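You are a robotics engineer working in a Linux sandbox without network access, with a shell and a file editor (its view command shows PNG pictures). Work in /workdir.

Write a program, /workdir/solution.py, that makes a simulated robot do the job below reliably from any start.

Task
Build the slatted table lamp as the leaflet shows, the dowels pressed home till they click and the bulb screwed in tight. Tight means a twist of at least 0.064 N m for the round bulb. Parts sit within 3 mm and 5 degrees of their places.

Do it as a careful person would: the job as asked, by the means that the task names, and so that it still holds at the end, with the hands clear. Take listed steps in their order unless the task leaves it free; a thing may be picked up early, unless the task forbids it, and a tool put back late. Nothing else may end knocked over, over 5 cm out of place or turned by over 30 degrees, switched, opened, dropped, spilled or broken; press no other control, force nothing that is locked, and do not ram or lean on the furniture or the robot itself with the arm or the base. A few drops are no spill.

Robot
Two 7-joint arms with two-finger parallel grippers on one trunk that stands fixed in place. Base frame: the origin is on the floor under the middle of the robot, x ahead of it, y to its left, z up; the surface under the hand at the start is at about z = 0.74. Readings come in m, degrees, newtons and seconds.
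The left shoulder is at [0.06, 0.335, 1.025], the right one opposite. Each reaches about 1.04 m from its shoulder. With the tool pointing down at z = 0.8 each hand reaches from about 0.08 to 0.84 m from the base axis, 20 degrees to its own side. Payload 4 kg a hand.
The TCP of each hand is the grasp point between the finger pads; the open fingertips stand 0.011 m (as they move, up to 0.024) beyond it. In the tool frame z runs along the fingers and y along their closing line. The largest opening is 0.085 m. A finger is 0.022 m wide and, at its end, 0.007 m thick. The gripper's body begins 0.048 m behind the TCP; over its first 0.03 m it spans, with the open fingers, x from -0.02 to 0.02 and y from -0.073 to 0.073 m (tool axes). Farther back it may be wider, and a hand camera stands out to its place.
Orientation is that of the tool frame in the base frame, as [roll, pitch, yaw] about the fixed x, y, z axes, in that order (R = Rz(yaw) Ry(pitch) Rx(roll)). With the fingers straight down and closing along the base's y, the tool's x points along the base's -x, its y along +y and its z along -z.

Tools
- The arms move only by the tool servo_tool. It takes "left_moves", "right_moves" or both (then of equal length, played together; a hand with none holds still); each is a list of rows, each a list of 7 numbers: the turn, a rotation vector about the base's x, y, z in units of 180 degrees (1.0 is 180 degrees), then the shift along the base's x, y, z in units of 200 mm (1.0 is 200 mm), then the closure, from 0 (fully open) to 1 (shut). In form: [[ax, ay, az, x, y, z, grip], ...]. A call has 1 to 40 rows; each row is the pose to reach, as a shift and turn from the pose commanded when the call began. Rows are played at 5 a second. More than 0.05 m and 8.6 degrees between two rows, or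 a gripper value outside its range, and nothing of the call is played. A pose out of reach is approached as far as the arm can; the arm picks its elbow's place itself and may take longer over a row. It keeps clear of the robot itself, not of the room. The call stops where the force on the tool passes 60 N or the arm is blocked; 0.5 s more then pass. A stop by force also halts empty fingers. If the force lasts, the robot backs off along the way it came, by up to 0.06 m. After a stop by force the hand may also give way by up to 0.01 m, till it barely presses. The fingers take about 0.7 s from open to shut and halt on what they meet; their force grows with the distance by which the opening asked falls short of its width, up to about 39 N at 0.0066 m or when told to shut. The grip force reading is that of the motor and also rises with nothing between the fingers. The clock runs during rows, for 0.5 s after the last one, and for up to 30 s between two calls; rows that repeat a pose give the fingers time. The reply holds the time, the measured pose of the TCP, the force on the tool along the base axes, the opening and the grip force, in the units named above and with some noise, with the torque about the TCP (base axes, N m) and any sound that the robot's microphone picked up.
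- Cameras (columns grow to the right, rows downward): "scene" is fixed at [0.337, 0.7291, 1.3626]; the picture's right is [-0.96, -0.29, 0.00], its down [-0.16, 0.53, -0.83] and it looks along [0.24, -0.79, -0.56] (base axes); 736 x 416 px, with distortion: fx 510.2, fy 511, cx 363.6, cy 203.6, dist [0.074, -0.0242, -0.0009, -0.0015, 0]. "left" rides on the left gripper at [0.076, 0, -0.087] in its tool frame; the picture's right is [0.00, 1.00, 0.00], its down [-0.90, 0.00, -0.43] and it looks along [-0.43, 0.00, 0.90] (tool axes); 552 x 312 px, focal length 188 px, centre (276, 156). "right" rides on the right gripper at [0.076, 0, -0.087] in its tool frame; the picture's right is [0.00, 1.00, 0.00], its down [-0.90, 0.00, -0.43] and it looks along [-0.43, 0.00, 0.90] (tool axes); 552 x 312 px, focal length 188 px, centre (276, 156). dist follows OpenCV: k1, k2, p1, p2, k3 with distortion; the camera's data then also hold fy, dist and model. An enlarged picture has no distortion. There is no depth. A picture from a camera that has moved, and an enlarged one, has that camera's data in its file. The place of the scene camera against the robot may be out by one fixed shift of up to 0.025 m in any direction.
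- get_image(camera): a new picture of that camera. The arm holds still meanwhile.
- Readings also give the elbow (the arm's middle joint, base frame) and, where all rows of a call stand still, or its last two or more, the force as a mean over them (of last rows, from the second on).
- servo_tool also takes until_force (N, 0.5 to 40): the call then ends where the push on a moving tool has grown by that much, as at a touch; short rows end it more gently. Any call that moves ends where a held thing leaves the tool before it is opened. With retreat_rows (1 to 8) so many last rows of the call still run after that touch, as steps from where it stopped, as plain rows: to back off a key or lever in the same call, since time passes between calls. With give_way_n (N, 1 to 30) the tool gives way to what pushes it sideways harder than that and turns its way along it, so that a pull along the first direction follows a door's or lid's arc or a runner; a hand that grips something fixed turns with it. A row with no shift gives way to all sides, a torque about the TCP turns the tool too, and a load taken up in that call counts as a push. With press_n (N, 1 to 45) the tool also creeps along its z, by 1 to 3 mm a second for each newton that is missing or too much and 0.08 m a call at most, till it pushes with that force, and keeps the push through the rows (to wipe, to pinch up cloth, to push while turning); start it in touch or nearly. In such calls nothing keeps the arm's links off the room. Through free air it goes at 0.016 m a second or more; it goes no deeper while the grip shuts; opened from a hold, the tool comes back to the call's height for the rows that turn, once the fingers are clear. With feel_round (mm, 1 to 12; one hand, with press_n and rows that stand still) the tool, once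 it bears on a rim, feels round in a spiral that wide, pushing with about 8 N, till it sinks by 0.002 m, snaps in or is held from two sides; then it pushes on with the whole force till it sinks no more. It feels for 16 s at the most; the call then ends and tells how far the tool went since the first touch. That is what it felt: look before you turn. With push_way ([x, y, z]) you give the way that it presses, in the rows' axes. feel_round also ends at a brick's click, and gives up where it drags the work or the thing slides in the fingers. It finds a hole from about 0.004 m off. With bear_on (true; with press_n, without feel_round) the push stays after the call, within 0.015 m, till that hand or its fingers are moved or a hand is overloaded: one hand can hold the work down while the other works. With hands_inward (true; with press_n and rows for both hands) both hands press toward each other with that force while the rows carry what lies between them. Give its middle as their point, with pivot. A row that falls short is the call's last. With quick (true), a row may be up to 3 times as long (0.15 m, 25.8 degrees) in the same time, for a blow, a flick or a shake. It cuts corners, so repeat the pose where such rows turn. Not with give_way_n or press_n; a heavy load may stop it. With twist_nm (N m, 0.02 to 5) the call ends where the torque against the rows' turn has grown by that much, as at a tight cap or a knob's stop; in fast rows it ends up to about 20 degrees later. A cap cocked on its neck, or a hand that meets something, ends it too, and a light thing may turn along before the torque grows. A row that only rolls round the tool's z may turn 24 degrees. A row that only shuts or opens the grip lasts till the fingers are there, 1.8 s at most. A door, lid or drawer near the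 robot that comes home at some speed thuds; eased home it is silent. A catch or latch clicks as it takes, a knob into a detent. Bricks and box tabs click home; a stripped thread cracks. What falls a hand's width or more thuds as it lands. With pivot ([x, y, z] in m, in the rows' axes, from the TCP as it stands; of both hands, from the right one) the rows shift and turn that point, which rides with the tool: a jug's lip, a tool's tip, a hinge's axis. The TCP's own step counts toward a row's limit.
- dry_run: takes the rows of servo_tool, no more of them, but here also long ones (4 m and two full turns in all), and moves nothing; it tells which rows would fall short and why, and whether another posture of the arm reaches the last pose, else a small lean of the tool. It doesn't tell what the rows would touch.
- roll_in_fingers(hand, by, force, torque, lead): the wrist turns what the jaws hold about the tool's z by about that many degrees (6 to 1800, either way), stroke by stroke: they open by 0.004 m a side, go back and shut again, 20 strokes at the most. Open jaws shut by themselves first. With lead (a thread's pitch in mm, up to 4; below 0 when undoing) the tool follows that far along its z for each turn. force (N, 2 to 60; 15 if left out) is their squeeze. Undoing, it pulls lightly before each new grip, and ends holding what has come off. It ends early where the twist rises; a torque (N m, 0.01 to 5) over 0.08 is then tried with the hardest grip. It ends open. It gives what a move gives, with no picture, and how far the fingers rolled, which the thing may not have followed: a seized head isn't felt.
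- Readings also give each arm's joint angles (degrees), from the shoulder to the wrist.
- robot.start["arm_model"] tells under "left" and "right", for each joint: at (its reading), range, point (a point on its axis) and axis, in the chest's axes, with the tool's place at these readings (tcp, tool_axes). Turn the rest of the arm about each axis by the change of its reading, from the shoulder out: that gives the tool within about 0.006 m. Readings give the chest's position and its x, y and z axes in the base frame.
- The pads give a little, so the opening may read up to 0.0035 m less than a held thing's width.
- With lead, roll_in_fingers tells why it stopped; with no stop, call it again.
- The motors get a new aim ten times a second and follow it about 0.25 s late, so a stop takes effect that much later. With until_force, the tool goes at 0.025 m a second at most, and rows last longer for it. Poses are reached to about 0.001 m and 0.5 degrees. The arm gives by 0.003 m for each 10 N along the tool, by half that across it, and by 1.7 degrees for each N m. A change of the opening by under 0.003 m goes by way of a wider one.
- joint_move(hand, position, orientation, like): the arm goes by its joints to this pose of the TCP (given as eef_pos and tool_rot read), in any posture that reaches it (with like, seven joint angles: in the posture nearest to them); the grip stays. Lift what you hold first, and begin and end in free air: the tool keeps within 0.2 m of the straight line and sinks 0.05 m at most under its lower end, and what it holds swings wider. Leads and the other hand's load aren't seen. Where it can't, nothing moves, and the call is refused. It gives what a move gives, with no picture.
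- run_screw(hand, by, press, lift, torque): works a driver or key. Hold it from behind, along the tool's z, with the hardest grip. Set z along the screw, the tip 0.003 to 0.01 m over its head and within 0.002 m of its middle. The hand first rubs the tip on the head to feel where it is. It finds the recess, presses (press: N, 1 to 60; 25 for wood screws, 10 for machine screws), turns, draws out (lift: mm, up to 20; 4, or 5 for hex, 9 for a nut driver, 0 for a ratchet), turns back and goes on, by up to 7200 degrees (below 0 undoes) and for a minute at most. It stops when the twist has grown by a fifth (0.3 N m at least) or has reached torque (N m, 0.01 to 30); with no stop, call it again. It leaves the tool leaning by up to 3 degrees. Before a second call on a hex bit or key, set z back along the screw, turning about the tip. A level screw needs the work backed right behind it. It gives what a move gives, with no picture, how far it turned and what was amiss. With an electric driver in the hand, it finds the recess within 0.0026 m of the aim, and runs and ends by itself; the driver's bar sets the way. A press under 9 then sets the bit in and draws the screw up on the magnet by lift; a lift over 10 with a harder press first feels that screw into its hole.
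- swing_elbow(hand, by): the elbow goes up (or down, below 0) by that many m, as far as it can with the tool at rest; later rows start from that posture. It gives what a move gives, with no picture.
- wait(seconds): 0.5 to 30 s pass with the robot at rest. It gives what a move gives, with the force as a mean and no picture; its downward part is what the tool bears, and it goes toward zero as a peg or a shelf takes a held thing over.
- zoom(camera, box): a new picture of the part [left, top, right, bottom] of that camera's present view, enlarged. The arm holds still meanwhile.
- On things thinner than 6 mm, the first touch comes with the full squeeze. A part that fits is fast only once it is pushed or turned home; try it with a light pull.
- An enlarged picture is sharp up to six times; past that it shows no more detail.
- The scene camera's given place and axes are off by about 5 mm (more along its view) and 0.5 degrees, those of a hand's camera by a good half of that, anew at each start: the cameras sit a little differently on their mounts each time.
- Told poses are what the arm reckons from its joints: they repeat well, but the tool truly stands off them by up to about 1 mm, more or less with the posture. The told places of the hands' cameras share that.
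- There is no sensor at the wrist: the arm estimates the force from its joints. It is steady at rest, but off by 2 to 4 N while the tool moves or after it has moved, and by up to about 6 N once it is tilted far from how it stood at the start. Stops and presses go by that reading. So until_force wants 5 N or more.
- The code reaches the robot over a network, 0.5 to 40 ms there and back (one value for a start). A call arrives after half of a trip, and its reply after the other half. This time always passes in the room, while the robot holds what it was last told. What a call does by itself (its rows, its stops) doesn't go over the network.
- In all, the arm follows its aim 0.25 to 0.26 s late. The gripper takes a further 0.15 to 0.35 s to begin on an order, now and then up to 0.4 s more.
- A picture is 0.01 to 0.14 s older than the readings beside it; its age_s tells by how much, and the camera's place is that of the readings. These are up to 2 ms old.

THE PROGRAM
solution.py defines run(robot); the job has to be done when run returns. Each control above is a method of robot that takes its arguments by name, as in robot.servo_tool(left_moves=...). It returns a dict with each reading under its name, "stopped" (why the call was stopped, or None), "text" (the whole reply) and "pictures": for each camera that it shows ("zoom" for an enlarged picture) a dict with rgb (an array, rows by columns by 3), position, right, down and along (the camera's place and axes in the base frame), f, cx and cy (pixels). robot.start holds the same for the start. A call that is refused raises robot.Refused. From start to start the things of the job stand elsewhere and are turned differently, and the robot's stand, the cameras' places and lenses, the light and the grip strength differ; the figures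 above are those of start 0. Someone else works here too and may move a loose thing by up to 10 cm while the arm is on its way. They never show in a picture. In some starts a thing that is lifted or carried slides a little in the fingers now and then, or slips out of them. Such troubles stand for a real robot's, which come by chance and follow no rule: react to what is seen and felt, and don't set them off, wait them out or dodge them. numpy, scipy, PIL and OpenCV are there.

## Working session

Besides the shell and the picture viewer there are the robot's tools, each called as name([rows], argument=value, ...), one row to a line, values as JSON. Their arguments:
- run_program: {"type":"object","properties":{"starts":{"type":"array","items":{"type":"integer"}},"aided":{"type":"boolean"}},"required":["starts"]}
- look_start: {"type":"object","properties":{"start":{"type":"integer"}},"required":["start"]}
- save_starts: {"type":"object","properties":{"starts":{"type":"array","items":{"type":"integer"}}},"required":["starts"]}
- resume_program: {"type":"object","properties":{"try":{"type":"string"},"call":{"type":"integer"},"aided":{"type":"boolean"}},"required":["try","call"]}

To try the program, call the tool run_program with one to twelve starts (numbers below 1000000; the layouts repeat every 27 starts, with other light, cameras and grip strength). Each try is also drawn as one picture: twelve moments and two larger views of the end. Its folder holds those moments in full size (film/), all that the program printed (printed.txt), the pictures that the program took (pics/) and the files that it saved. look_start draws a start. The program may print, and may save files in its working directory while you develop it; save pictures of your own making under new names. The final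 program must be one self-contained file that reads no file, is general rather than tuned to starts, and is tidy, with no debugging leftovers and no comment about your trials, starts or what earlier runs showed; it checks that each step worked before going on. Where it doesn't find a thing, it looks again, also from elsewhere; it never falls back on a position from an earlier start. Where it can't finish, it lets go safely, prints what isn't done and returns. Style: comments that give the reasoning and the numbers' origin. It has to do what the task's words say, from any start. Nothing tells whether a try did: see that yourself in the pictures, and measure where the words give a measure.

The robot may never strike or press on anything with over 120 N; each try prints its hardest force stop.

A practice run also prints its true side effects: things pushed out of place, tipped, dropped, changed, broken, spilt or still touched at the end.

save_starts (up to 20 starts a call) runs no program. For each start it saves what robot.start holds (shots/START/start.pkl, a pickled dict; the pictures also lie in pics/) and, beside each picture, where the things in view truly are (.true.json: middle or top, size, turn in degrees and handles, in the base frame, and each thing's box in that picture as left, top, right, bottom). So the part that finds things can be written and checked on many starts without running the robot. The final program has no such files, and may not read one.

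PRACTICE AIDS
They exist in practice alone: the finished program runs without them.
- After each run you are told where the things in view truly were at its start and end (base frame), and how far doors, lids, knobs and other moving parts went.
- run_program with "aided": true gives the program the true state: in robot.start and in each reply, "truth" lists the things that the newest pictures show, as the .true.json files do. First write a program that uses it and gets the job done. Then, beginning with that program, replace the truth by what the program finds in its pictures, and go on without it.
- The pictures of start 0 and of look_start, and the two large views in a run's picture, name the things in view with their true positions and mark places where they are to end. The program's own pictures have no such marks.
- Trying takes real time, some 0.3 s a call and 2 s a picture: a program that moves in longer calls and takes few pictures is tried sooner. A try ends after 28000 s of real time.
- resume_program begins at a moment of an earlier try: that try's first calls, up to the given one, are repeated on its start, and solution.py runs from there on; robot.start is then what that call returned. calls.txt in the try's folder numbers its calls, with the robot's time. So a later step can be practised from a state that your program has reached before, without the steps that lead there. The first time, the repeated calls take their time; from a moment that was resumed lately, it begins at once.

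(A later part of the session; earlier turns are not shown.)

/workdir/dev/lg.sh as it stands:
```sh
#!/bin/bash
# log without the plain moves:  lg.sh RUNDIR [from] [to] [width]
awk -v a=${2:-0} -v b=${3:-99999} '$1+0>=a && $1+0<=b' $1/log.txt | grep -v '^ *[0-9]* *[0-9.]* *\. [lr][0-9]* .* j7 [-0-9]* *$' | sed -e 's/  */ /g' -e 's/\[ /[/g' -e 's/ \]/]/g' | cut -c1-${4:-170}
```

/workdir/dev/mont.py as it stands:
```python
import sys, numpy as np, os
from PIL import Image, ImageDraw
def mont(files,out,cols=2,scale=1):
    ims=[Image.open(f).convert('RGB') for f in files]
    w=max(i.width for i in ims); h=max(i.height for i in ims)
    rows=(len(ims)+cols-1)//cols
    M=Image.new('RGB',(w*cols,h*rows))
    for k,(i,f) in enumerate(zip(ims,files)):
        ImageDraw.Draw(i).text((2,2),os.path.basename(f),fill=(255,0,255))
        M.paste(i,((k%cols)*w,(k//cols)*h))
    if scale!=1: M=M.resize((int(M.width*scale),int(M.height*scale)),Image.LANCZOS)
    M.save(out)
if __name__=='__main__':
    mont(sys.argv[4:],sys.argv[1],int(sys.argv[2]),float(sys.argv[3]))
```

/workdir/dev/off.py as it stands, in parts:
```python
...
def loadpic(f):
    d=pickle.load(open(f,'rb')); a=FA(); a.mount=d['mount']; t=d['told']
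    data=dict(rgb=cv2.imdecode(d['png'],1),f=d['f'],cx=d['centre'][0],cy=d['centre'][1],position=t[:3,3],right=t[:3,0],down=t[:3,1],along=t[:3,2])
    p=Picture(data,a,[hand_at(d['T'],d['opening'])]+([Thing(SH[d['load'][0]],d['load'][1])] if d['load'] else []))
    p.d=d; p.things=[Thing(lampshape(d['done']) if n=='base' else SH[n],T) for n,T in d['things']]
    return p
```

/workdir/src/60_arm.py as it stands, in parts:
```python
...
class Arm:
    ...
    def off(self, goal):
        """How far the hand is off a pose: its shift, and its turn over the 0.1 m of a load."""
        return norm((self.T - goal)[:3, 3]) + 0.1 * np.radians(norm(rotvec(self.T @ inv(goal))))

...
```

run_program(starts=[0,1,2,3,4,5,6,7,8,9,10,11], aided=true)

```text
start 0: the program ran to its end; ended at 3257 s after 1327 calls; force stops 0; side effects: none; picture: runs/011_start0/film.png
truly, at the start (base frame, m): lamp base middle [0.7, -0.104, 0.768], turned 177.0 degrees; tube shade middle [0.639, 0.061, 0.792], turned 121.0 degrees; long slat middle [0.372, 0.142, 0.751], turned -164.0 degrees; long slat middle [0.561, 0.246, 0.751], turned -60.0 degrees; short slat middle [0.348, -0.256, 0.751], turned 94.0 degrees; short slat middle [0.549, -0.208, 0.751], turned -91.0 degrees; long slat middle [0.405, -0.028, 0.751], turned -40.0 degrees; long slat middle [0.683, 0.197, 0.751], turned 103.0 degrees; short slat middle [0.473, -0.238, 0.751], turned 114.0 degrees; short slat middle [0.42, -0.38, 0.751], turned 166.0 degrees; lamp frame middle [0.721, -0.312, 0.749], turned 91.0 degrees; beech dowel middle [0.77, 0.33, 0.811], turned 180.0 degrees; beech dowel middle [0.77, 0.29, 0.811], turned 180.0 degrees; beech dowel middle [0.77, 0.25, 0.811], turned 180.0 degrees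; beech dowel middle [0.77, 0.21, 0.811], turned 180.0 degrees; round bulb middle [0.731, 0.05, 0.776], turned -82.0 degrees
truly, at the end (base frame, m): lamp base middle [0.481, 0.001, 0.768], turned -179.0 degrees; tube shade middle [0.482, 0.001, 0.818], turned 105.0 degrees; long slat middle [0.481, 0.047, 0.777], turned -180.0 degrees; long slat middle [0.482, -0.045, 0.777], turned 1.0 degrees; short slat middle [0.346, -0.252, 0.751], turned 94.0 degrees; short slat middle [0.547, 0.001, 0.799], turned -90.0 degrees; long slat middle [0.482, -0.045, 0.821], turned 0.0 degrees; long slat middle [0.481, 0.047, 0.821], turned -180.0 degrees; short slat middle [0.415, 0.0, 0.799], turned 90.0 degrees; short slat middle [0.42, -0.38, 0.751], turned 166.0 degrees; lamp frame middle [0.721, -0.312, 0.749], turned 91.0 degrees; beech dowel middle [0.416, -0.045, 0.815], turned 135.0 degrees; beech dowel middle [0.415, 0.046, 0.815], turned 135.0 degrees; beech dowel middle [0.548, -0.044, 0.815], turned 136.0 degrees; beech dowel middle [0.547, 0.047, 0.815], turned 150.0 degrees; round bulb middle [0.481, 0.001, 0.811], turned 72.0 degrees
Trying again: the short slat does not enter.
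Trying again: the short slat does not enter.
Trying again: the short slat does not enter.
Trying again: the short slat does not enter.
Trying again: the short slat does not enter.
Trying again: the short slat does not enter.
Trying again: the short slat does not enter.
Trying again: the short slat does not enter.
Trying again: the short slat does not enter.
Trying again: the short slat does not enter.
Trying again: the short slat does not enter.
Trying again: the short slat does not enter.
Trying again: the short slat does not enter.
Trying again: the short slat does not enter.
Stopped, because a step kept failing. Not fitted: short slat, short slat, frame.
calls 1327 pics 366 t 3257 real 3200 cpu 109

start 1: the program ran to its end; ended at 1130 s after 572 calls; force stops 0; side effects: none; picture: runs/011_start1/film.png
truly, at the start (base frame, m): lamp base middle [0.573, -0.072, 0.768], turned -6.0 degrees; tube shade middle [0.766, -0.157, 0.792], turned -164.0 degrees; long slat middle [0.577, 0.037, 0.751], turned -3.0 degrees; long slat middle [0.585, 0.177, 0.751], turned -93.0 degrees; short slat middle [0.362, -0.222, 0.751], turned 93.0 degrees; short slat middle [0.515, -0.355, 0.751], turned -30.0 degrees; long slat middle [0.67, 0.179, 0.751], turned -90.0 degrees; long slat middle [0.332, 0.118, 0.751], turned -123.0 degrees; short slat middle [0.537, -0.534, 0.751], turned 28.0 degrees; short slat middle [0.498, -0.204, 0.751], turned -6.0 degrees; lamp frame middle [0.733, -0.451, 0.749], turned -97.0 degrees; beech dowel middle [0.77, 0.23, 0.811], turned -180.0 degrees; beech dowel middle [0.77, 0.19, 0.811], turned -180.0 degrees; beech dowel middle [0.77, 0.15, 0.811], turned -180.0 degrees; beech dowel middle [0.77, 0.11, 0.811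], turned -180.0 degrees; round bulb middle [0.741, 0.284, 0.776], turned 172.0 degrees
truly, at the end (base frame, m): lamp base middle [0.5, -0.02, 0.768], turned 0.0 degrees; tube shade middle [0.5, -0.02, 0.818], turned -119.0 degrees; long slat middle [0.5, -0.066, 0.821], turned 0.0 degrees; long slat middle [0.5, 0.026, 0.777], turned 0.0 degrees; short slat middle [0.434, -0.021, 0.799], turned 91.0 degrees; short slat middle [0.565, -0.019, 0.843], turned 91.0 degrees; long slat middle [0.499, 0.026, 0.821], turned 0.0 degrees; long slat middle [0.5, -0.066, 0.777], turned -180.0 degrees; short slat middle [0.435, -0.02, 0.843], turned 91.0 degrees; short slat middle [0.566, -0.02, 0.799], turned 90.0 degrees; lamp frame middle [0.733, -0.451, 0.749], turned -97.0 degrees; beech dowel middle [0.435, -0.066, 0.815], turned 135.0 degrees; beech dowel middle [0.434, 0.026, 0.815], turned 166.0 degrees; beech dowel middle [0.566, -0.066, 0.815], turned 136.0 degrees; beech dowel middle [0.565, 0.026, 0.815], turned 150.0 degrees; round bulb middle [0.5, -0.02, 0.811], turned -33.0 degrees
Trying again: the dowel lies otherwise than planned for.
Stopped, because no base was found. Not fitted: short slat, frame.
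calls 572 pics 143 t 1130 real 1182 cpu 31

start 2: the program ran to its end; ended at 1567 s after 1046 calls; force stops 0; side effects: none; picture: runs/011_start2/film.png
truly, at the start (base frame, m): lamp base middle [0.45, 0.009, 0.768], turned 79.0 degrees; tube shade middle [0.556, 0.2, 0.792], turned 75.0 degrees; long slat middle [0.405, 0.378, 0.751], turned 98.0 degrees; long slat middle [0.532, 0.37, 0.751], turned -105.0 degrees; short slat middle [0.555, -0.161, 0.751], turned -5.0 degrees; short slat middle [0.626, -0.008, 0.751], turned 2.0 degrees; long slat middle [0.618, 0.298, 0.751], turned -91.0 degrees; long slat middle [0.687, 0.362, 0.751], turned -83.0 degrees; short slat middle [0.397, -0.186, 0.751], turned 67.0 degrees; short slat middle [0.726, -0.363, 0.751], turned -80.0 degrees; lamp frame middle [0.742, -0.159, 0.749], turned -97.0 degrees; beech dowel middle [0.77, 0.43, 0.811], turned 180.0 degrees; beech dowel middle [0.77, 0.39, 0.811], turned 180.0 degrees; beech dowel middle [0.77, 0.35, 0.811], turned 180.0 degrees; beech dowel middle [0.77, 0.31, 0.811], turned 180.0 degrees; round bulb middle [0.68, 0.062, 0.776], turned 29.0 degrees
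truly, at the end (base frame, m): lamp base middle [0.45, 0.01, 0.768], turned 79.0 degrees; tube shade middle [0.556, 0.2, 0.792], turned 75.0 degrees; long slat middle [0.405, 0.378, 0.751], turned 98.0 degrees; long slat middle [0.532, 0.37, 0.751], turned -105.0 degrees; short slat middle [0.555, -0.161, 0.751], turned -5.0 degrees; short slat middle [0.626, -0.008, 0.751], turned 2.0 degrees; long slat middle [0.618, 0.298, 0.751], turned -91.0 degrees; long slat middle [0.687, 0.362, 0.751], turned -83.0 degrees; short slat middle [0.397, -0.186, 0.751], turned 67.0 degrees; short slat middle [0.726, -0.363, 0.751], turned -80.0 degrees; lamp frame middle [0.742, -0.159, 0.749], turned -97.0 degrees; beech dowel middle [0.417, 0.083, 0.815], turned 123.0 degrees; beech dowel middle [0.508, 0.066, 0.815], turned 151.0 degrees; beech dowel middle [0.392, -0.046, 0.815], turned 108.0 degrees; beech dowel middle [0.482, -0.064, 0.815], turned 136.0 degrees; round bulb middle [0.45, 0.01, 0.82], turned 26.0 degrees
Trying again: the bulb does not enter.
Trying again: something has been moved.
Trying again: the bulb does not enter.
Trying again: the bulb does not enter.
Trying again: the bulb does not enter.
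Trying again: the bulb does not enter.
Trying again: the bulb does not enter.
Trying again: the bulb does not enter.
Trying again: the bulb does not enter.
Trying again: the bulb does not enter.
Trying again: the bulb does not enter.
Trying again: the bulb does not enter.
Trying again: the bulb does not enter.
Stopped, because a step kept failing. Not fitted: bulb, tube shade, long slat, long slat, short slat, short slat, long slat, long slat, short slat, short slat, frame.
calls 1046 pics 190 t 1568 real 1566 cpu 28

start 3: the program ran to its end; ended at 1613 s after 915 calls; force stops 0; side effects: none; picture: runs/011_start3/film.png
truly, at the start (base frame, m): lamp base middle [0.6, 0.05, 0.768], turned -90.0 degrees; tube shade middle [0.398, 0.027, 0.792], turned 18.0 degrees; long slat middle [0.395, 0.167, 0.751], turned 79.0 degrees; long slat middle [0.491, 0.363, 0.751], turned 22.0 degrees; short slat middle [0.744, 0.093, 0.751], turned -160.0 degrees; short slat middle [0.48, -0.142, 0.751], turned 167.0 degrees; long slat middle [0.608, 0.261, 0.751], turned -86.0 degrees; long slat middle [0.708, 0.335, 0.751], turned 92.0 degrees; short slat middle [0.526, -0.246, 0.751], turned -7.0 degrees; short slat middle [0.647, -0.381, 0.751], turned -91.0 degrees; lamp frame middle [0.7, -0.135, 0.749], turned 1.0 degrees; beech dowel middle [0.77, 0.43, 0.811], turned 180.0 degrees; beech dowel middle [0.77, 0.39, 0.811], turned 180.0 degrees; beech dowel middle [0.77, 0.35, 0.811], turned 180.0 degrees; beech dowel middle [0.77, 0.31, 0.811], turned 180.0 degrees; round bulb middle [0.478, 0.047, 0.776], turned -121.0 degrees
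truly, at the end (base frame, m): lamp base middle [0.54, 0.021, 0.768], turned -120.0 degrees; tube shade middle [0.54, 0.02, 0.818], turned 17.0 degrees; long slat middle [0.58, -0.003, 0.777], turned 60.0 degrees; long slat middle [0.491, 0.363, 0.751], turned 22.0 degrees; short slat middle [0.508, -0.037, 0.799], turned 150.0 degrees; short slat middle [0.478, -0.15, 0.751], turned 168.0 degrees; long slat middle [0.501, 0.043, 0.777], turned -120.0 degrees; long slat middle [0.708, 0.335, 0.751], turned 92.0 degrees; short slat middle [0.526, -0.246, 0.751], turned -7.0 degrees; short slat middle [0.647, -0.381, 0.751], turned -91.0 degrees; lamp frame middle [0.7, -0.135, 0.749], turned 1.0 degrees; beech dowel middle [0.534, 0.1, 0.815], turned 156.0 degrees; beech dowel middle [0.614, 0.054, 0.815], turned 136.0 degrees; beech dowel middle [0.548, -0.06, 0.815], turned 121.0 degrees; beech dowel middle [0.468, -0.014, 0.815], turned 134.0 degrees; round bulb middle [0.54, 0.021, 0.811], turned 34.0 degrees
Trying again: the dowel slipped out of the fingers.
Trying again: the bulb does not enter.
Trying again: the bulb does not enter.
Trying again: the bulb does not enter.
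Trying again: the bulb does not enter.
Trying again: the bulb is not seen in the hand as it was gripped.
Trying again: the bulb is not seen in the hand as it was gripped.
Trying again: the bulb is not seen in the hand as it was gripped.
Trying again: the bulb does not enter.
Trying again: the tube shade is not where it was.
Trying again: the short slat slipped out of the fingers.
Stopped, because no base was found. Not fitted: short slat, short slat, long slat, long slat, short slat, short slat, frame.
calls 915 pics 211 t 1613 real 1520 cpu 38

start 4: the program ran to its end; ended at 990 s after 520 calls; force stops 0; side effects: none; picture: runs/011_start4/film.png
truly, at the start (base frame, m): lamp base middle [0.621, -0.061, 0.768], turned -79.0 degrees; tube shade middle [0.431, -0.074, 0.792], turned -152.0 degrees; long slat middle [0.654, 0.103, 0.751], turned -2.0 degrees; long slat middle [0.412, 0.092, 0.751], turned 66.0 degrees; short slat middle [0.791, 0.021, 0.751], turned -96.0 degrees; short slat middle [0.768, -0.156, 0.751], turned 54.0 degrees; long slat middle [0.633, 0.22, 0.751], turned 98.0 degrees; long slat middle [0.695, 0.301, 0.751], turned -87.0 degrees; short slat middle [0.334, -0.221, 0.751], turned -118.0 degrees; short slat middle [0.552, -0.32, 0.751], turned 80.0 degrees; lamp frame middle [0.818, -0.387, 0.749], turned 162.0 degrees; beech dowel middle [0.77, 0.33, 0.811], turned 180.0 degrees; beech dowel middle [0.77, 0.29, 0.811], turned 180.0 degrees; beech dowel middle [0.77, 0.25, 0.811], turned 180.0 degrees; beech dowel middle [0.77, 0.21, 0.811], turned 180.0 degrees; round bulb middle [0.512, 0.28, 0.776], turned 44.0 degrees
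truly, at the end (base frame, m): lamp base middle [0.559, -0.019, 0.768], turned -75.0 degrees; tube shade middle [0.559, -0.02, 0.818], turned -153.0 degrees; long slat middle [0.379, 0.36, 0.751], turned -30.0 degrees; long slat middle [0.603, -0.007, 0.777], turned 105.0 degrees; short slat middle [0.791, 0.021, 0.751], turned -96.0 degrees; short slat middle [0.768, -0.156, 0.751], turned 54.0 degrees; long slat middle [0.515, -0.031, 0.777], turned 104.0 degrees; long slat middle [0.515, -0.031, 0.799], turned -76.0 degrees; short slat middle [0.334, -0.221, 0.751], turned -118.0 degrees; short slat middle [0.552, -0.32, 0.751], turned 80.0 degrees; lamp frame middle [0.818, -0.387, 0.749], turned 162.0 degrees; beech dowel middle [0.498, 0.033, 0.815], turned 138.0 degrees; beech dowel middle [0.586, 0.056, 0.815], turned 149.0 degrees; beech dowel middle [0.532, -0.094, 0.815], turned 134.0 degrees; beech dowel middle [0.62, -0.071, 0.815], turned 150.0 degrees; round bulb middle [0.559, -0.019, 0.811], turned -162.0 degrees
Stopped, because a step kept failing. Not fitted: long slat, short slat, short slat, long slat, long slat, short slat, short slat, frame.
calls 520 pics 103 t 990 real 1016 cpu 21

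start 5: the program ran to its end; ended at 1356 s after 1050 calls; force stops 0; side effects: none; picture: runs/011_start5/film.png
truly, at the start (base frame, m): lamp base middle [0.648, -0.108, 0.768], turned 48.0 degrees; tube shade middle [0.43, 0.046, 0.792], turned -66.0 degrees; long slat middle [0.692, 0.106, 0.751], turned -55.0 degrees; long slat middle [0.531, 0.271, 0.751], turned -97.0 degrees; short slat middle [0.444, -0.135, 0.751], turned -110.0 degrees; short slat middle [0.504, -0.275, 0.751], turned 91.0 degrees; long slat middle [0.333, 0.165, 0.751], turned -109.0 degrees; long slat middle [0.831, 0.309, 0.751], turned 107.0 degrees; short slat middle [0.423, -0.463, 0.751], turned 101.0 degrees; short slat middle [0.601, -0.407, 0.751], turned 85.0 degrees; lamp frame middle [0.765, -0.45, 0.749], turned 175.0 degrees; beech dowel middle [0.77, 0.28, 0.811], turned 180.0 degrees; beech dowel middle [0.77, 0.24, 0.811], turned 180.0 degrees; beech dowel middle [0.77, 0.2, 0.811], turned 180.0 degrees; beech dowel middle [0.77, 0.16, 0.811], turned 180.0 degrees; round bulb middle [0.604, 0.246, 0.776], turned 14.0 degrees
truly, at the end (base frame, m): lamp base middle [0.54, -0.02, 0.768], turned 45.0 degrees; tube shade middle [0.43, 0.046, 0.792], turned -66.0 degrees; long slat middle [0.692, 0.106, 0.751], turned -55.0 degrees; long slat middle [0.531, 0.271, 0.751], turned -97.0 degrees; short slat middle [0.381, -0.179, 0.751], turned -121.0 degrees; short slat middle [0.504, -0.275, 0.751], turned 91.0 degrees; long slat middle [0.333, 0.165, 0.751], turned -109.0 degrees; long slat middle [0.831, 0.309, 0.751], turned 107.0 degrees; short slat middle [0.423, -0.463, 0.751], turned 101.0 degrees; short slat middle [0.601, -0.407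, 0.751], turned 85.0 degrees; lamp frame middle [0.765, -0.45, 0.749], turned 175.0 degrees; beech dowel middle [0.77, 0.28, 0.811], turned 180.0 degrees; beech dowel middle [0.77, 0.24, 0.811], turned 180.0 degrees; beech dowel middle [0.77, 0.199, 0.811], turned 178.0 degrees; beech dowel middle [0.802, 0.108, 0.745], turned 179.0 degrees; round bulb middle [0.604, 0.246, 0.776], turned 14.0 degrees
Trying again: the dowel does not enter.
Trying again: the dowel does not enter.
Trying again: the dowel does not enter.
Trying again: the dowel does not enter.
Trying again: the dowel does not enter.
Trying again: the dowel does not enter.
Trying again: the dowel does not enter.
Trying again: the dowel does not enter.
Trying again: the dowel does not enter.
Trying again: the dowel does not enter.
Trying again: the dowel does not enter.
Trying again: the dowel does not enter.
Trying again: the dowel does not enter.
Trying again: the dowel does not enter.
Stopped, because a step kept failing. Not fitted: dowel, dowel, dowel, dowel, bulb, tube shade, long slat, long slat, short slat, short slat, long slat, long slat, short slat, short slat, frame.
calls 1050 pics 189 t 1356 real 1454 cpu 28

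start 6: the program ran to its end; ended at 1217 s after 651 calls; force stops 0; side effects: none; picture: runs/011_start6/film.png
truly, at the start (base frame, m): lamp base middle [0.6, -0.1, 0.768], turned -90.0 degrees; tube shade middle [0.734, -0.09, 0.792], turned 124.0 degrees; long slat middle [0.476, 0.195, 0.751], turned -60.0 degrees; long slat middle [0.695, 0.099, 0.751], turned 88.0 degrees; short slat middle [0.401, -0.181, 0.751], turned 154.0 degrees; short slat middle [0.695, -0.345, 0.751], turned -7.0 degrees; long slat middle [0.422, -0.044, 0.751], turned -74.0 degrees; long slat middle [0.66, 0.281, 0.751], turned -103.0 degrees; short slat middle [0.415, -0.307, 0.751], turned -108.0 degrees; short slat middle [0.605, -0.526, 0.751], turned 152.0 degrees; lamp frame middle [0.873, -0.419, 0.749], turned -52.0 degrees; beech dowel middle [0.77, 0.28, 0.811], turned 180.0 degrees; beech dowel middle [0.77, 0.24, 0.811], turned 180.0 degrees; beech dowel middle [0.77, 0.2, 0.811], turned 180.0 degrees; beech dowel middle [0.77, 0.16, 0.811], turned 180.0 degrees; round bulb middle [0.594, 0.079, 0.776], turned -141.0 degrees
truly, at the end (base frame, m): lamp base middle [0.481, -0.02, 0.768], turned -90.0 degrees; tube shade middle [0.48, -0.019, 0.818], turned 154.0 degrees; long slat middle [0.527, -0.02, 0.777], turned -90.0 degrees; long slat middle [0.435, -0.02, 0.777], turned 89.0 degrees; short slat middle [0.401, -0.181, 0.751], turned 154.0 degrees; short slat middle [0.695, -0.345, 0.751], turned -7.0 degrees; long slat middle [0.436, -0.02, 0.821], turned -91.0 degrees; long slat middle [0.436, -0.02, 0.799], turned -91.0 degrees; short slat middle [0.415, -0.307, 0.751], turned -108.0 degrees; short slat middle [0.605,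 -0.526, 0.751], turned 152.0 degrees; lamp frame middle [0.873, -0.419, 0.749], turned -52.0 degrees; beech dowel middle [0.436, 0.046, 0.815], turned 139.0 degrees; beech dowel middle [0.527, 0.046, 0.815], turned 150.0 degrees; beech dowel middle [0.435, -0.086, 0.815], turned 134.0 degrees; beech dowel middle [0.526, -0.086, 0.815], turned 134.0 degrees; round bulb middle [0.481, -0.02, 0.811], turned 28.0 degrees
Trying again: the bulb does not enter.
Trying again: the bulb does not enter.
Stopped, because a step kept failing. Not fitted: long slat, short slat, short slat, long slat, long slat, short slat, short slat, frame.
calls 651 pics 135 t 1217 real 1200 cpu 30

start 7: the program ran to its end; ended at 491 s after 249 calls; force stops 0; side effects: none; picture: runs/011_start7/film.png
truly, at the start (base frame, m): lamp base middle [0.526, -0.106, 0.768], turned 26.0 degrees; tube shade middle [0.587, 0.06, 0.792], turned 87.0 degrees; long slat middle [0.455, 0.081, 0.751], turned 132.0 degrees; long slat middle [0.559, 0.237, 0.751], turned -85.0 degrees; short slat middle [0.646, -0.309, 0.751], turned -78.0 degrees; short slat middle [0.586, -0.461, 0.751], turned -96.0 degrees; long slat middle [0.665, 0.24, 0.751], turned -87.0 degrees; long slat middle [0.726, -0.043, 0.751], turned -105.0 degrees; short slat middle [0.744, -0.206, 0.751], turned 90.0 degrees; short slat middle [0.436, -0.475, 0.751], turned -153.0 degrees; lamp frame middle [0.766, -0.431, 0.749], turned -90.0 degrees; beech dowel middle [0.77, 0.28, 0.811], turned -180.0 degrees; beech dowel middle [0.77, 0.24, 0.811], turned -180.0 degrees; beech dowel middle [0.77, 0.2, 0.811], turned -180.0 degrees; beech dowel middle [0.77, 0.16, 0.811], turned -180.0 degrees; round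 bulb middle [0.692, 0.092, 0.776], turned -68.0 degrees
truly, at the end (base frame, m): lamp base middle [0.48, -0.101, 0.768], turned -10.0 degrees; tube shade middle [0.587, 0.06, 0.792], turned 87.0 degrees; long slat middle [0.455, 0.081, 0.751], turned 132.0 degrees; long slat middle [0.559, 0.237, 0.751], turned -85.0 degrees; short slat middle [0.646, -0.309, 0.751], turned -78.0 degrees; short slat middle [0.586, -0.461, 0.751], turned -96.0 degrees; long slat middle [0.665, 0.24, 0.751], turned -87.0 degrees; long slat middle [0.726, -0.043, 0.751], turned -105.0 degrees; short slat middle [0.744, -0.206, 0.751], turned 90.0 degrees; short slat middle [0.436, -0.475, 0.751], turned -153.0 degrees; lamp frame middle [0.766, -0.431, 0.749], turned -90.0 degrees; beech dowel middle [0.553, -0.069, 0.815], turned 139.0 degrees; beech dowel middle [0.537, -0.158, 0.815], turned 124.0 degrees; beech dowel middle [0.423, -0.045, 0.815], turned 124.0 degrees; beech dowel middle [0.407, -0.135, 0.815], turned 109.0 degrees; round bulb middle [0.48, -0.101, 0.82], turned -93.0 degrees
Stopped, because no bulb was found. Not fitted: bulb, tube shade, long slat, long slat, short slat, short slat, long slat, long slat, short slat, short slat, frame.
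calls 249 pics 72 t 491 real 473 cpu 19

start 8: the program ran to its end; ended at 920 s after 449 calls; force stops 0; side effects: none; picture: runs/011_start8/film.png
truly, at the start (base frame, m): lamp base middle [0.623, -0.073, 0.768], turned 86.0 degrees; tube shade middle [0.419, 0.016, 0.792], turned -31.0 degrees; long slat middle [0.775, 0.358, 0.751], turned -178.0 degrees; long slat middle [0.62, 0.224, 0.751], turned -87.0 degrees; short slat middle [0.525, -0.239, 0.751], turned 161.0 degrees; short slat middle [0.434, -0.06, 0.751], turned 6.0 degrees; long slat middle [0.446, 0.11, 0.751], turned -172.0 degrees; long slat middle [0.709, 0.204, 0.751], turned -75.0 degrees; short slat middle [0.405, -0.35, 0.751], turned -175.0 degrees; short slat middle [0.552, -0.51, 0.751], turned 64.0 degrees; lamp frame middle [0.783, -0.451, 0.749], turned 10.0 degrees; beech dowel middle [0.77, 0.28, 0.811], turned 180.0 degrees; beech dowel middle [0.77, 0.24, 0.811], turned 180.0 degrees; beech dowel middle [0.77, 0.2, 0.811], turned 180.0 degrees; beech dowel middle [0.77, 0.16, 0.811], turned 180.0 degrees; round bulb middle [0.768, -0.201, 0.776], turned -143.0 degrees
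truly, at the end (base frame, m): lamp base middle [0.561, -0.019, 0.768], turned 105.0 degrees; tube shade middle [0.56, -0.018, 0.818], turned -31.0 degrees; long slat middle [0.775, 0.358, 0.751], turned -178.0 degrees; long slat middle [0.516, -0.031, 0.777], turned -75.0 degrees; short slat middle [0.525, -0.239, 0.751], turned 161.0 degrees; short slat middle [0.578, -0.082, 0.799], turned 15.0 degrees; long slat middle [0.605, -0.007, 0.777], turned -75.0 degrees; long slat middle [0.709, 0.204, 0.751], turned -75.0 degrees; short slat middle [0.405, -0.35, 0.751], turned -175.0 degrees; short slat middle [0.552, -0.51, 0.751], turned 64.0 degrees; lamp frame middle [0.783, -0.451, 0.749], turned 10.0 degrees; beech dowel middle [0.5, 0.033, 0.815], turned 134.0 degrees; beech dowel middle [0.588, 0.057, 0.815], turned 150.0 degrees; beech dowel middle [0.534, -0.094, 0.815], turned 134.0 degrees; beech dowel middle [0.623, -0.071, 0.815], turned 135.0 degrees; round bulb middle [0.561, -0.019, 0.811], turned 71.0 degrees
Trying again: the base is not seen in the hand as it was gripped.
Trying again: the dowel lies otherwise than planned for.
Stopped, because no base was found. Not fitted: short slat, short slat, long slat, long slat, short slat, short slat, frame.
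calls 449 pics 120 t 920 real 870 cpu 27

start 9: the program ran to its end; ended at 1178 s after 615 calls; force stops 0; side effects: none; picture: runs/011_start9/film.png
truly, at the start (base frame, m): lamp base middle [0.64, -0.019, 0.768], turned -175.0 degrees; tube shade middle [0.421, 0.014, 0.792], turned -75.0 degrees; long slat middle [0.446, 0.204, 0.751], turned 76.0 degrees; long slat middle [0.549, 0.272, 0.751], turned -123.0 degrees; short slat middle [0.573, -0.188, 0.751], turned -8.0 degrees; short slat middle [0.34, -0.118, 0.751], turned -94.0 degrees; long slat middle [0.684, 0.303, 0.751], turned -113.0 degrees; long slat middle [0.771, -0.033, 0.751], turned -94.0 degrees; short slat middle [0.497, -0.507, 0.751], turned 82.0 degrees; short slat middle [0.507, -0.328, 0.751], turned -124.0 degrees; lamp frame middle [0.72, -0.238, 0.749], turned 93.0 degrees; beech dowel middle [0.77, 0.33, 0.811], turned 180.0 degrees; beech dowel middle [0.77, 0.29, 0.811], turned 180.0 degrees; beech dowel middle [0.77, 0.25, 0.811], turned 180.0 degrees; beech dowel middle [0.77, 0.21, 0.811], turned 180.0 degrees; round bulb middle [0.612, 0.134, 0.776], turned -3.0 degrees
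truly, at the end (base frame, m): lamp base middle [0.559, -0.02, 0.768], turned 165.0 degrees; tube shade middle [0.559, -0.019, 0.818], turned -91.0 degrees; long slat middle [0.572, 0.025, 0.777], turned 165.0 degrees; long slat middle [0.548, -0.064, 0.821], turned 165.0 degrees; short slat middle [0.497, -0.002, 0.799], turned 75.0 degrees; short slat middle [0.623, -0.037, 0.799], turned -105.0 degrees; long slat middle [0.572, 0.025, 0.821], turned 164.0 degrees; long slat middle [0.548, -0.064, 0.777], turned -15.0 degrees; short slat middle [0.496, -0.507, 0.751], turned 82.0 degrees; short slat middle [0.497, -0.001, 0.843], turned -105.0 degrees; lamp frame middle [0.72, -0.238, 0.749], turned 93.0 degrees; beech dowel middle [0.636, 0.007, 0.815], turned 150.0 degrees; beech dowel middle [0.611, -0.081, 0.815], turned 135.0 degrees; beech dowel middle [0.509, 0.043, 0.815], turned 150.0 degrees; beech dowel middle [0.485, -0.046, 0.815], turned 135.0 degrees; regulator bonnet middle [0.63, 0.535, 0.777], turned 180.0 degrees
Trying again: the hand met something on its way to the long slat.
Stopped, because no base was found. Not fitted: short slat, frame.
calls 615 pics 150 t 1178 real 1291 cpu 34

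start 10: the program ran to its end; ended at 1022 s after 526 calls; force stops 0; side effects: none; picture: runs/011_start10/film.png
truly, at the start (base frame, m): lamp base middle [0.712, 0.026, 0.768], turned 2.0 degrees; tube shade middle [0.47, 0.17, 0.792], turned -98.0 degrees; long slat middle [0.41, 0.32, 0.751], turned -79.0 degrees; long slat middle [0.558, 0.225, 0.751], turned -72.0 degrees; short slat middle [0.505, -0.144, 0.751], turned -82.0 degrees; short slat middle [0.419, 0.04, 0.751], turned -89.0 degrees; long slat middle [0.653, 0.231, 0.751], turned -94.0 degrees; long slat middle [0.72, 0.268, 0.751], turned 88.0 degrees; short slat middle [0.54, -0.395, 0.751], turned -158.0 degrees; short slat middle [0.62, -0.103, 0.751], turned -169.0 degrees; lamp frame middle [0.729, -0.324, 0.749], turned -109.0 degrees; beech dowel middle [0.77, 0.33, 0.811], turned 180.0 degrees; beech dowel middle [0.77, 0.29, 0.811], turned 180.0 degrees; beech dowel middle [0.77, 0.25, 0.811], turned 180.0 degrees; beech dowel middle [0.77, 0.21, 0.811], turned 180.0 degrees; round bulb middle [0.686, -0.184, 0.776], turned 92.0 degrees
truly, at the end (base frame, m): lamp base middle [0.44, 0.04, 0.768], turned -1.0 degrees; tube shade middle [0.439, 0.04, 0.818], turned -117.0 degrees; long slat middle [0.441, 0.085, 0.777], turned -1.0 degrees; long slat middle [0.44, -0.006, 0.777], turned -1.0 degrees; short slat middle [0.374, 0.042, 0.799], turned -91.0 degrees; short slat middle [0.506, 0.038, 0.799], turned -91.0 degrees; long slat middle [0.653, 0.231, 0.751], turned -94.0 degrees; long slat middle [0.72, 0.268, 0.751], turned 88.0 degrees; short slat middle [0.54, -0.395, 0.751], turned -158.0 degrees; short slat middle [0.62, -0.103, 0.751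], turned -169.0 degrees; lamp frame middle [0.729, -0.324, 0.749], turned -109.0 degrees; beech dowel middle [0.507, 0.085, 0.815], turned 147.0 degrees; beech dowel middle [0.505, -0.007, 0.815], turned 134.0 degrees; beech dowel middle [0.375, 0.087, 0.815], turned 134.0 degrees; beech dowel middle [0.374, -0.005, 0.815], turned 134.0 degrees; round bulb middle [0.44, 0.04, 0.811], turned -54.0 degrees
Trying again: the short slat slipped out of the fingers.
Trying again: the bulb is not seen in the hand as it was gripped.
Trying again: the tube shade is not seen in the hand as it was gripped.
Stopped, because no base was found. Not fitted: short slat, long slat, long slat, short slat, short slat, frame.
calls 526 pics 128 t 1022 real 1040 cpu 29

start 11: the program ran to its end; ended at 1155 s after 608 calls; force stops 0; side effects: none; picture: runs/011_start11/film.png
truly, at the start (base frame, m): lamp base middle [0.513, -0.177, 0.768], turned 86.0 degrees; tube shade middle [0.71, -0.125, 0.792], turned -14.0 degrees; long slat middle [0.639, 0.076, 0.751], turned -83.0 degrees; long slat middle [0.45, -0.015, 0.751], turned -176.0 degrees; short slat middle [0.722, -0.215, 0.751], turned -161.0 degrees; short slat middle [0.538, -0.604, 0.751], turned -10.0 degrees; long slat middle [0.368, 0.13, 0.751], turned 142.0 degrees; long slat middle [0.717, 0.138, 0.751], turned -96.0 degrees; short slat middle [0.544, -0.51, 0.751], turned -22.0 degrees; short slat middle [0.367, -0.233, 0.751], turned -117.0 degrees; lamp frame middle [0.735, -0.44, 0.749], turned -92.0 degrees; beech dowel middle [0.77, 0.23, 0.811], turned 180.0 degrees; beech dowel middle [0.77, 0.19, 0.811], turned 180.0 degrees; beech dowel middle [0.77, 0.15, 0.811], turned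 180.0 degrees; beech dowel middle [0.77, 0.11, 0.811], turned 180.0 degrees; round bulb middle [0.628, -0.115, 0.776], turned -163.0 degrees
truly, at the end (base frame, m): lamp base middle [0.5, -0.08, 0.768], turned 104.0 degrees; tube shade middle [0.5, -0.079, 0.818], turned -14.0 degrees; long slat middle [0.545, -0.069, 0.777], turned -76.0 degrees; long slat middle [0.5, 0.241, 0.751], turned 150.0 degrees; short slat middle [0.517, -0.143, 0.821], turned -166.0 degrees; short slat middle [0.538, -0.604, 0.751], turned -10.0 degrees; long slat middle [0.456, -0.091, 0.777], turned 104.0 degrees; long slat middle [0.717, 0.138, 0.751], turned -96.0 degrees; short slat middle [0.544, -0.51, 0.751], turned -22.0 degrees; short slat middle [0.517, -0.143, 0.799], turned -166.0 degrees; lamp frame middle [0.735, -0.44, 0.749], turned -92.0 degrees; beech dowel middle [0.44, -0.028, 0.815], turned 135.0 degrees; beech dowel middle [0.528, -0.005, 0.815], turned 134.0 degrees; beech dowel middle [0.472, -0.154, 0.815], turned 104.0 degrees; beech dowel middle [0.561, -0.132, 0.815], turned 135.0 degrees; round bulb middle [0.5, -0.08, 0.811], turned 22.0 degrees
Trying again: the dowel lies otherwise than planned for.
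Stopped, because a step kept failing. Not fitted: short slat, short slat, long slat, long slat, short slat, short slat, frame.
calls 608 pics 147 t 1155 real 1266 cpu 39
```

```bash
cd /workdir
cat > dev/stat.py <<'E'
import sys,re,glob,numpy as np,collections
np.set_printoptions(precision=2,suppress=True)
D=collections.defaultdict(list)
for f in glob.glob(f'/workdir/runs/{sys.argv[1]}*/log.txt'):
    step=-1; seen=set()
    for l in open(f):
        m=re.search(r'STEP (\d+)',l)
        if m: step=int(m[1])
        m=re.search(r'(\d+) +[\d.]+ +FIT (\w+) ([a-z ]+) share ([\d.]+) n (\d+)',l)
        if m:
            if (m[1],m[2]) in seen: continue
            seen.add((m[1],m[2]))
            e=re.search(r'err \[([^\]]*)\]',l); e=np.array(e[1].split(),float) if e else np.full(3,np.nan)
            D[m[2],m[3]+(f'{step:02d}' if m[2]=='measure_lamp' else '')].append((float(m[4]),int(m[5]),np.hypot(*e[:2]),abs(e[2])))
for k in sorted(D):
    a=np.array(D[k]); q=lambda c,p:np.nanpercentile(a[:,c],p)
    print(*k,len(a),'share',q(0,[0,10,50]),'n',q(1,[0,50]).astype(int),'xy',q(2,[50,90]).round(1),'z',q(3,[50,90]).round(1))
E
python3 dev/stat.py 011; grep -h CAL runs/011*/log.txt | cut -c14-120 | sed 's/  */ /g' | awk '{print $2,$4,$0}' | cut -c1-9,30-120 | head -24
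```

```text
inspect bulb 26 share [0.23 0.42 0.79] n [30 30] xy [  1.1 105.2] z [ 1.2 14.3]
inspect dowel 46 share [0.02 0.89 0.98] n [56 56] xy [1.3 2.4] z [1.8 5. ]
inspect long slat 57 share [0.2  0.69 0.88] n [48 76] xy [1.1 1.7] z [0.7 6.2]
inspect short slat 23 share [0.21 0.79 0.87] n [66 75] xy [0.6 1.4] z [1.2 1.6]
inspect tube shade 10 share [0.07 0.64 0.9 ] n [104 104] xy [ 1.1 17.5] z [0.4 1.6]
measure base 24 share [0.86 0.87 0.9 ] n [165 208] xy [1.  1.6] z [0. 0.]
measure bulb 70 share [0.66 0.8  0.9 ] n [26 42] xy [0.9 1.4] z [0. 0.]
measure dowel 121 share [0.89 0.95 1.  ] n [54 55] xy [1.1 1.9] z [0. 0.]
measure long slat 65 share [0.72 0.9  0.95] n [108 117] xy [0.8 1.5] z [0. 0.]
measure short slat 70 share [0.85 0.95 0.97] n [90 99] xy [1.  1.4] z [0. 0.]
measure tube shade 22 share [0.1  0.94 0.96] n [122 124] xy [0.9 1.9] z [0. 0.]
measure_lamp base00 123 share [0.52 0.84 0.91] n [137 237] xy [1.9 2.4] z [0. 0.]
measure_lamp base01 36 share [0.74 0.8  0.9 ] n [125 187] xy [0.5 1.2] z [0. 0.]
measure_lamp base02 33 share [0.72 0.76 0.92] n [142 203] xy [0.9 1.6] z [0. 0.]
measure_lamp base03 36 share [0.73 0.78 0.94] n [137 192] xy [0.8 2.1] z [0. 0.]
measure_lamp base04 201 share [0.83 0.92 0.94] n [123 138] xy [0.6 1.8] z [0. 0.]
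measure_lamp base05 29 share [0.93 0.95 0.96] n [114 161] xy [1.  1.4] z [0. 0.]
measure_lamp base06 31 share [0.71 0.89 0.93] n [100 115] xy [0.8 1.4] z [0. 0.]
measure_lamp base07 64 share [0.62 0.66 0.84] n [166 192] xy [0.8 1.9] z [0. 0.]
measure_lamp base08 42 share [0.55 0.6  0.65] n [134 215] xy [0.8 1.9] z [0. 0.]
measure_lamp base09 18 share [0.57 0.6  0.74] n [201 245] xy [0.5 0.9] z [0. 0.]
measure_lamp base10 9 share [0.7  0.74 0.83] n [249 259] xy [0.8 1.2] z [0. 0.]
measure_lamp base11 11 share [0.73 0.76 0.84] n [255 271] xy [0.9 1.2] z [0. 0.]
measure_lamp base12 94 share [0.51 0.54 0.57] n [336 352] xy [0.4 0.6] z [0. 0.]
measure_lamp base13 4 share [0.57 0.58 0.63] n [382 392] xy [1.  1.5] z [0. 0.]
measure_load base 13 share [0.26 0.42 0.89] n [138 160] xy [0.6 1.4] z [0.5 0.7]
measure_load bulb 190 share [0.55 0.67 0.77] n [38 48] xy [6.1 8. ] z [7.4 9.3]
measure_load dowel 196 share [0.96 0.98 1.  ] n [38 43] xy [1.5 2.4] z [0.6 1.4]
measure_load long slat 62 share [0.74 0.77 0.84] n [46 56] xy [0.9 1.7] z [0.4 1.4]
measure_load short slat 145 share [0.86 0.92 0.94] n [65 83] xy [1.3 1.7] z [1.7 2.2]
measure_load tube shade 21 share [0.47 0.62 0.75] n [102 108] xy [1.1 1.7] z [0.4 0.7]
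left 0.899 [1.3 1.1 3.7] [-0.11, 0.09, 0.01] err [-0.5 -0.2 0. ] yaw 0.1 tilt 0.0/0
right 0.9.90 [-0.2 0.9 -6.1] [-0.05, 0.09, -0.01] err [-0.7 -0.6 0. ] yaw 0.1 tilt 0.0/0
left 0.911 [-0.5 2.2 -2.7] [-0.05, -0.14, -0.06] err [0.4 0.5 0. ] yaw 0.6 tilt 0.0/0
right 0.9.91 [ 1. -1.1 1. ] [-0.15, 0.02, 0.02] err [-0.1 -0.2 0. ] yaw 0.6 tilt 0.0/0
left 0.888 [ 1.9 -2. 1.9] [0.13, 0.03, -0.02] err [-0.8 -0.1 0. ] yaw -0.2 tilt 0.0/0
right 0.8.88 [ 3. -1.9 1. ] [0.22, -0.09, -0.05] err [-0.7 -0. 0. ] yaw -0.2 tilt 0.0/0
left 0.644 [-0.2 -5.5 4.3] [-0.25, -0.24, -0.06] err [ 0.4 -0.2 0. ] yaw 0.1 tilt 0.0/0
right 0.9.90 [ 0.5 -0.4 -0. ] [-0.06, -0.38, -0.05] err [0.9 0.2 0. ] yaw -0.4 tilt 0.0/0
left 0.900 [-0.2 -0.5 1.9] [-0.11, -0.16, -0.04] err [0.5 0.6 0. ] yaw 0.1 tilt 0.0/0
right 0.9.92 [-0.3 0.4 -2.2] [-0.03, 0.09, 0.02] err [ 0.5 -0.3 -0. ] yaw -0.1 tilt 0.0/0
left 0.911 [ 1.4 0.5 -1.9] [0.19, -0.17, -0.0] err [ 1. -0.9 0. ] yaw 0.3 tilt 0.0/0
right 0.9.91 [0.9 3.5 1.5] [0.14, 0.3, 0.03] err [-0.2 0.7 0. ] yaw 0.3 tilt 0.0/0
left 0.922 [ 1.5 -0.3 -1.7] [-0.18, 0.23, 0.01] err [ 1.4 -0.3 0. ] yaw -0.2 tilt 0.0/0
right 0.9.91 [ 0.4 -0.7 -0. ] [-0.12, -0.05, 0.0] err [0.6 0.5 0. ] yaw -0.5 tilt 0.0/0
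left 0.900 [-1.9 -3.4 -8. ] [-0.07, -0.14, -0.2] err [3. 1.2 0. ] yaw 0.6 tilt 0.0/0
right 0.9.92 [-2.5 0.2 -0.6] [-0.18, -0.01, -0.05] err [-1.1 -1.3 0. ] yaw 0.6 tilt 0.0/0
left 0.911 [ 2.2 -1.4 1.4] [-0.2, -0.27, -0.06] err [-0.5 -0.4 -0. ] yaw -0.2 tilt 0.0/0
right 0.9.91 [-0.5 -0.5 2.6] [0.26, 0.51, 0.05] err [-0.5 0.2 0. ] yaw -0.1 tilt 0.0/0
left 0.911 [ 2.5 -2.1 2.6] [0.34, 0.22, 0.08] err [-0.2 0.8 0. ] yaw -0.6 tilt 0.0/0
right 0.9.91 [-2.3 3.3 -2.2] [-0.09, 0.03, -0.01] err [-0.3 0.8 0. ] yaw -0.1 tilt 0.0/0
left 0.899 [0.9 1.3 4.9] [-0.09, 0.21, 0.01] err [ 1.1 -0.3 0. ] yaw 0.5 tilt 0.0/0
right 0.7.75 [ 0.8 1.5 -6.4] [0.34, -0.11, -0.08] err [ 0.1 -1.1 0. ] yaw -0.0 tilt 0.0/0
left 0.911 [-5.4 1.3 -1.6] [-0.01, 0.02, 0.0] err [-0.4 -1.4 0. ] yaw -0.2 tilt 0.0/0
right 0.9.92 [1.5 1.5 0.1] [0.2, -0.06, -0.0] err [ 0.3 -1. 0. ] yaw 0.0 tilt 0.0/0
```

```bash
cd /workdir; for s in 0 10 4; do bash dev/lg.sh runs/011_start$s | grep 'measure_lamp\|inspect .*share' | awk '$7<0.62 || $8<0.62 && $8>0' | head -3|cut -c1-140; done; ls runs/011_start0/f*lamp* | tail -40 | head -2;  ls runs/011_start10/f*lamp* | tail -1
```

```text
 350 715.7 FIT measure_lamp base share 0.55 n 264 moved [0. -0.1 0.] [0. 0. 0.1] err [-0.4 -0.6 0.] yaw -0.6 tilt 0.0/0
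 380 775.0 FIT measure_lamp base share 0.60 n 306 moved [-0.3 -1.2 0.] [0. 0. 0.4] err [-0.3 -1.7 0.] yaw -0.5 tilt 0.0/0
 458 910.9 FIT measure_lamp base share 0.56 n 352 moved [-0.2 -0.3 0.] [0. 0. 0.1] err [-0.6 0.4 0.] yaw -0.5 tilt 0.0/0
 482 931.9 FIT measure_lamp base share 0.59 n 298 moved [0.3 -0.2 0.] [0. 0. 0.1] err [0.1 -0. -0.] yaw 0.1 tilt 0.0/0
 405 792.4 FIT inspect long slat share 0.58 n 50 moved [-0.4 0.5 2.4] [-0.2 0.4 -0.2] err [1.8 0.3 2.4] yaw -0.4 tilt 0.4/0
runs/011_start0/f0947_measure_lamp_base.jpg
runs/011_start0/f0953_measure_lamp_base.jpg
runs/011_start10/f0482_measure_lamp_base.jpg
```

```bash
cd /workdir; python3 dev/mont.py /tmp/m.png 2 0.72 runs/011_start0/f0350_measure_lamp_base.jpg runs/011_start0/f0458_measure_lamp_base.jpg runs/011_start10/f0482_measure_lamp_base.jpg runs/011_start4/f0405_inspect_long.jpg
```

```text
(no output)
```

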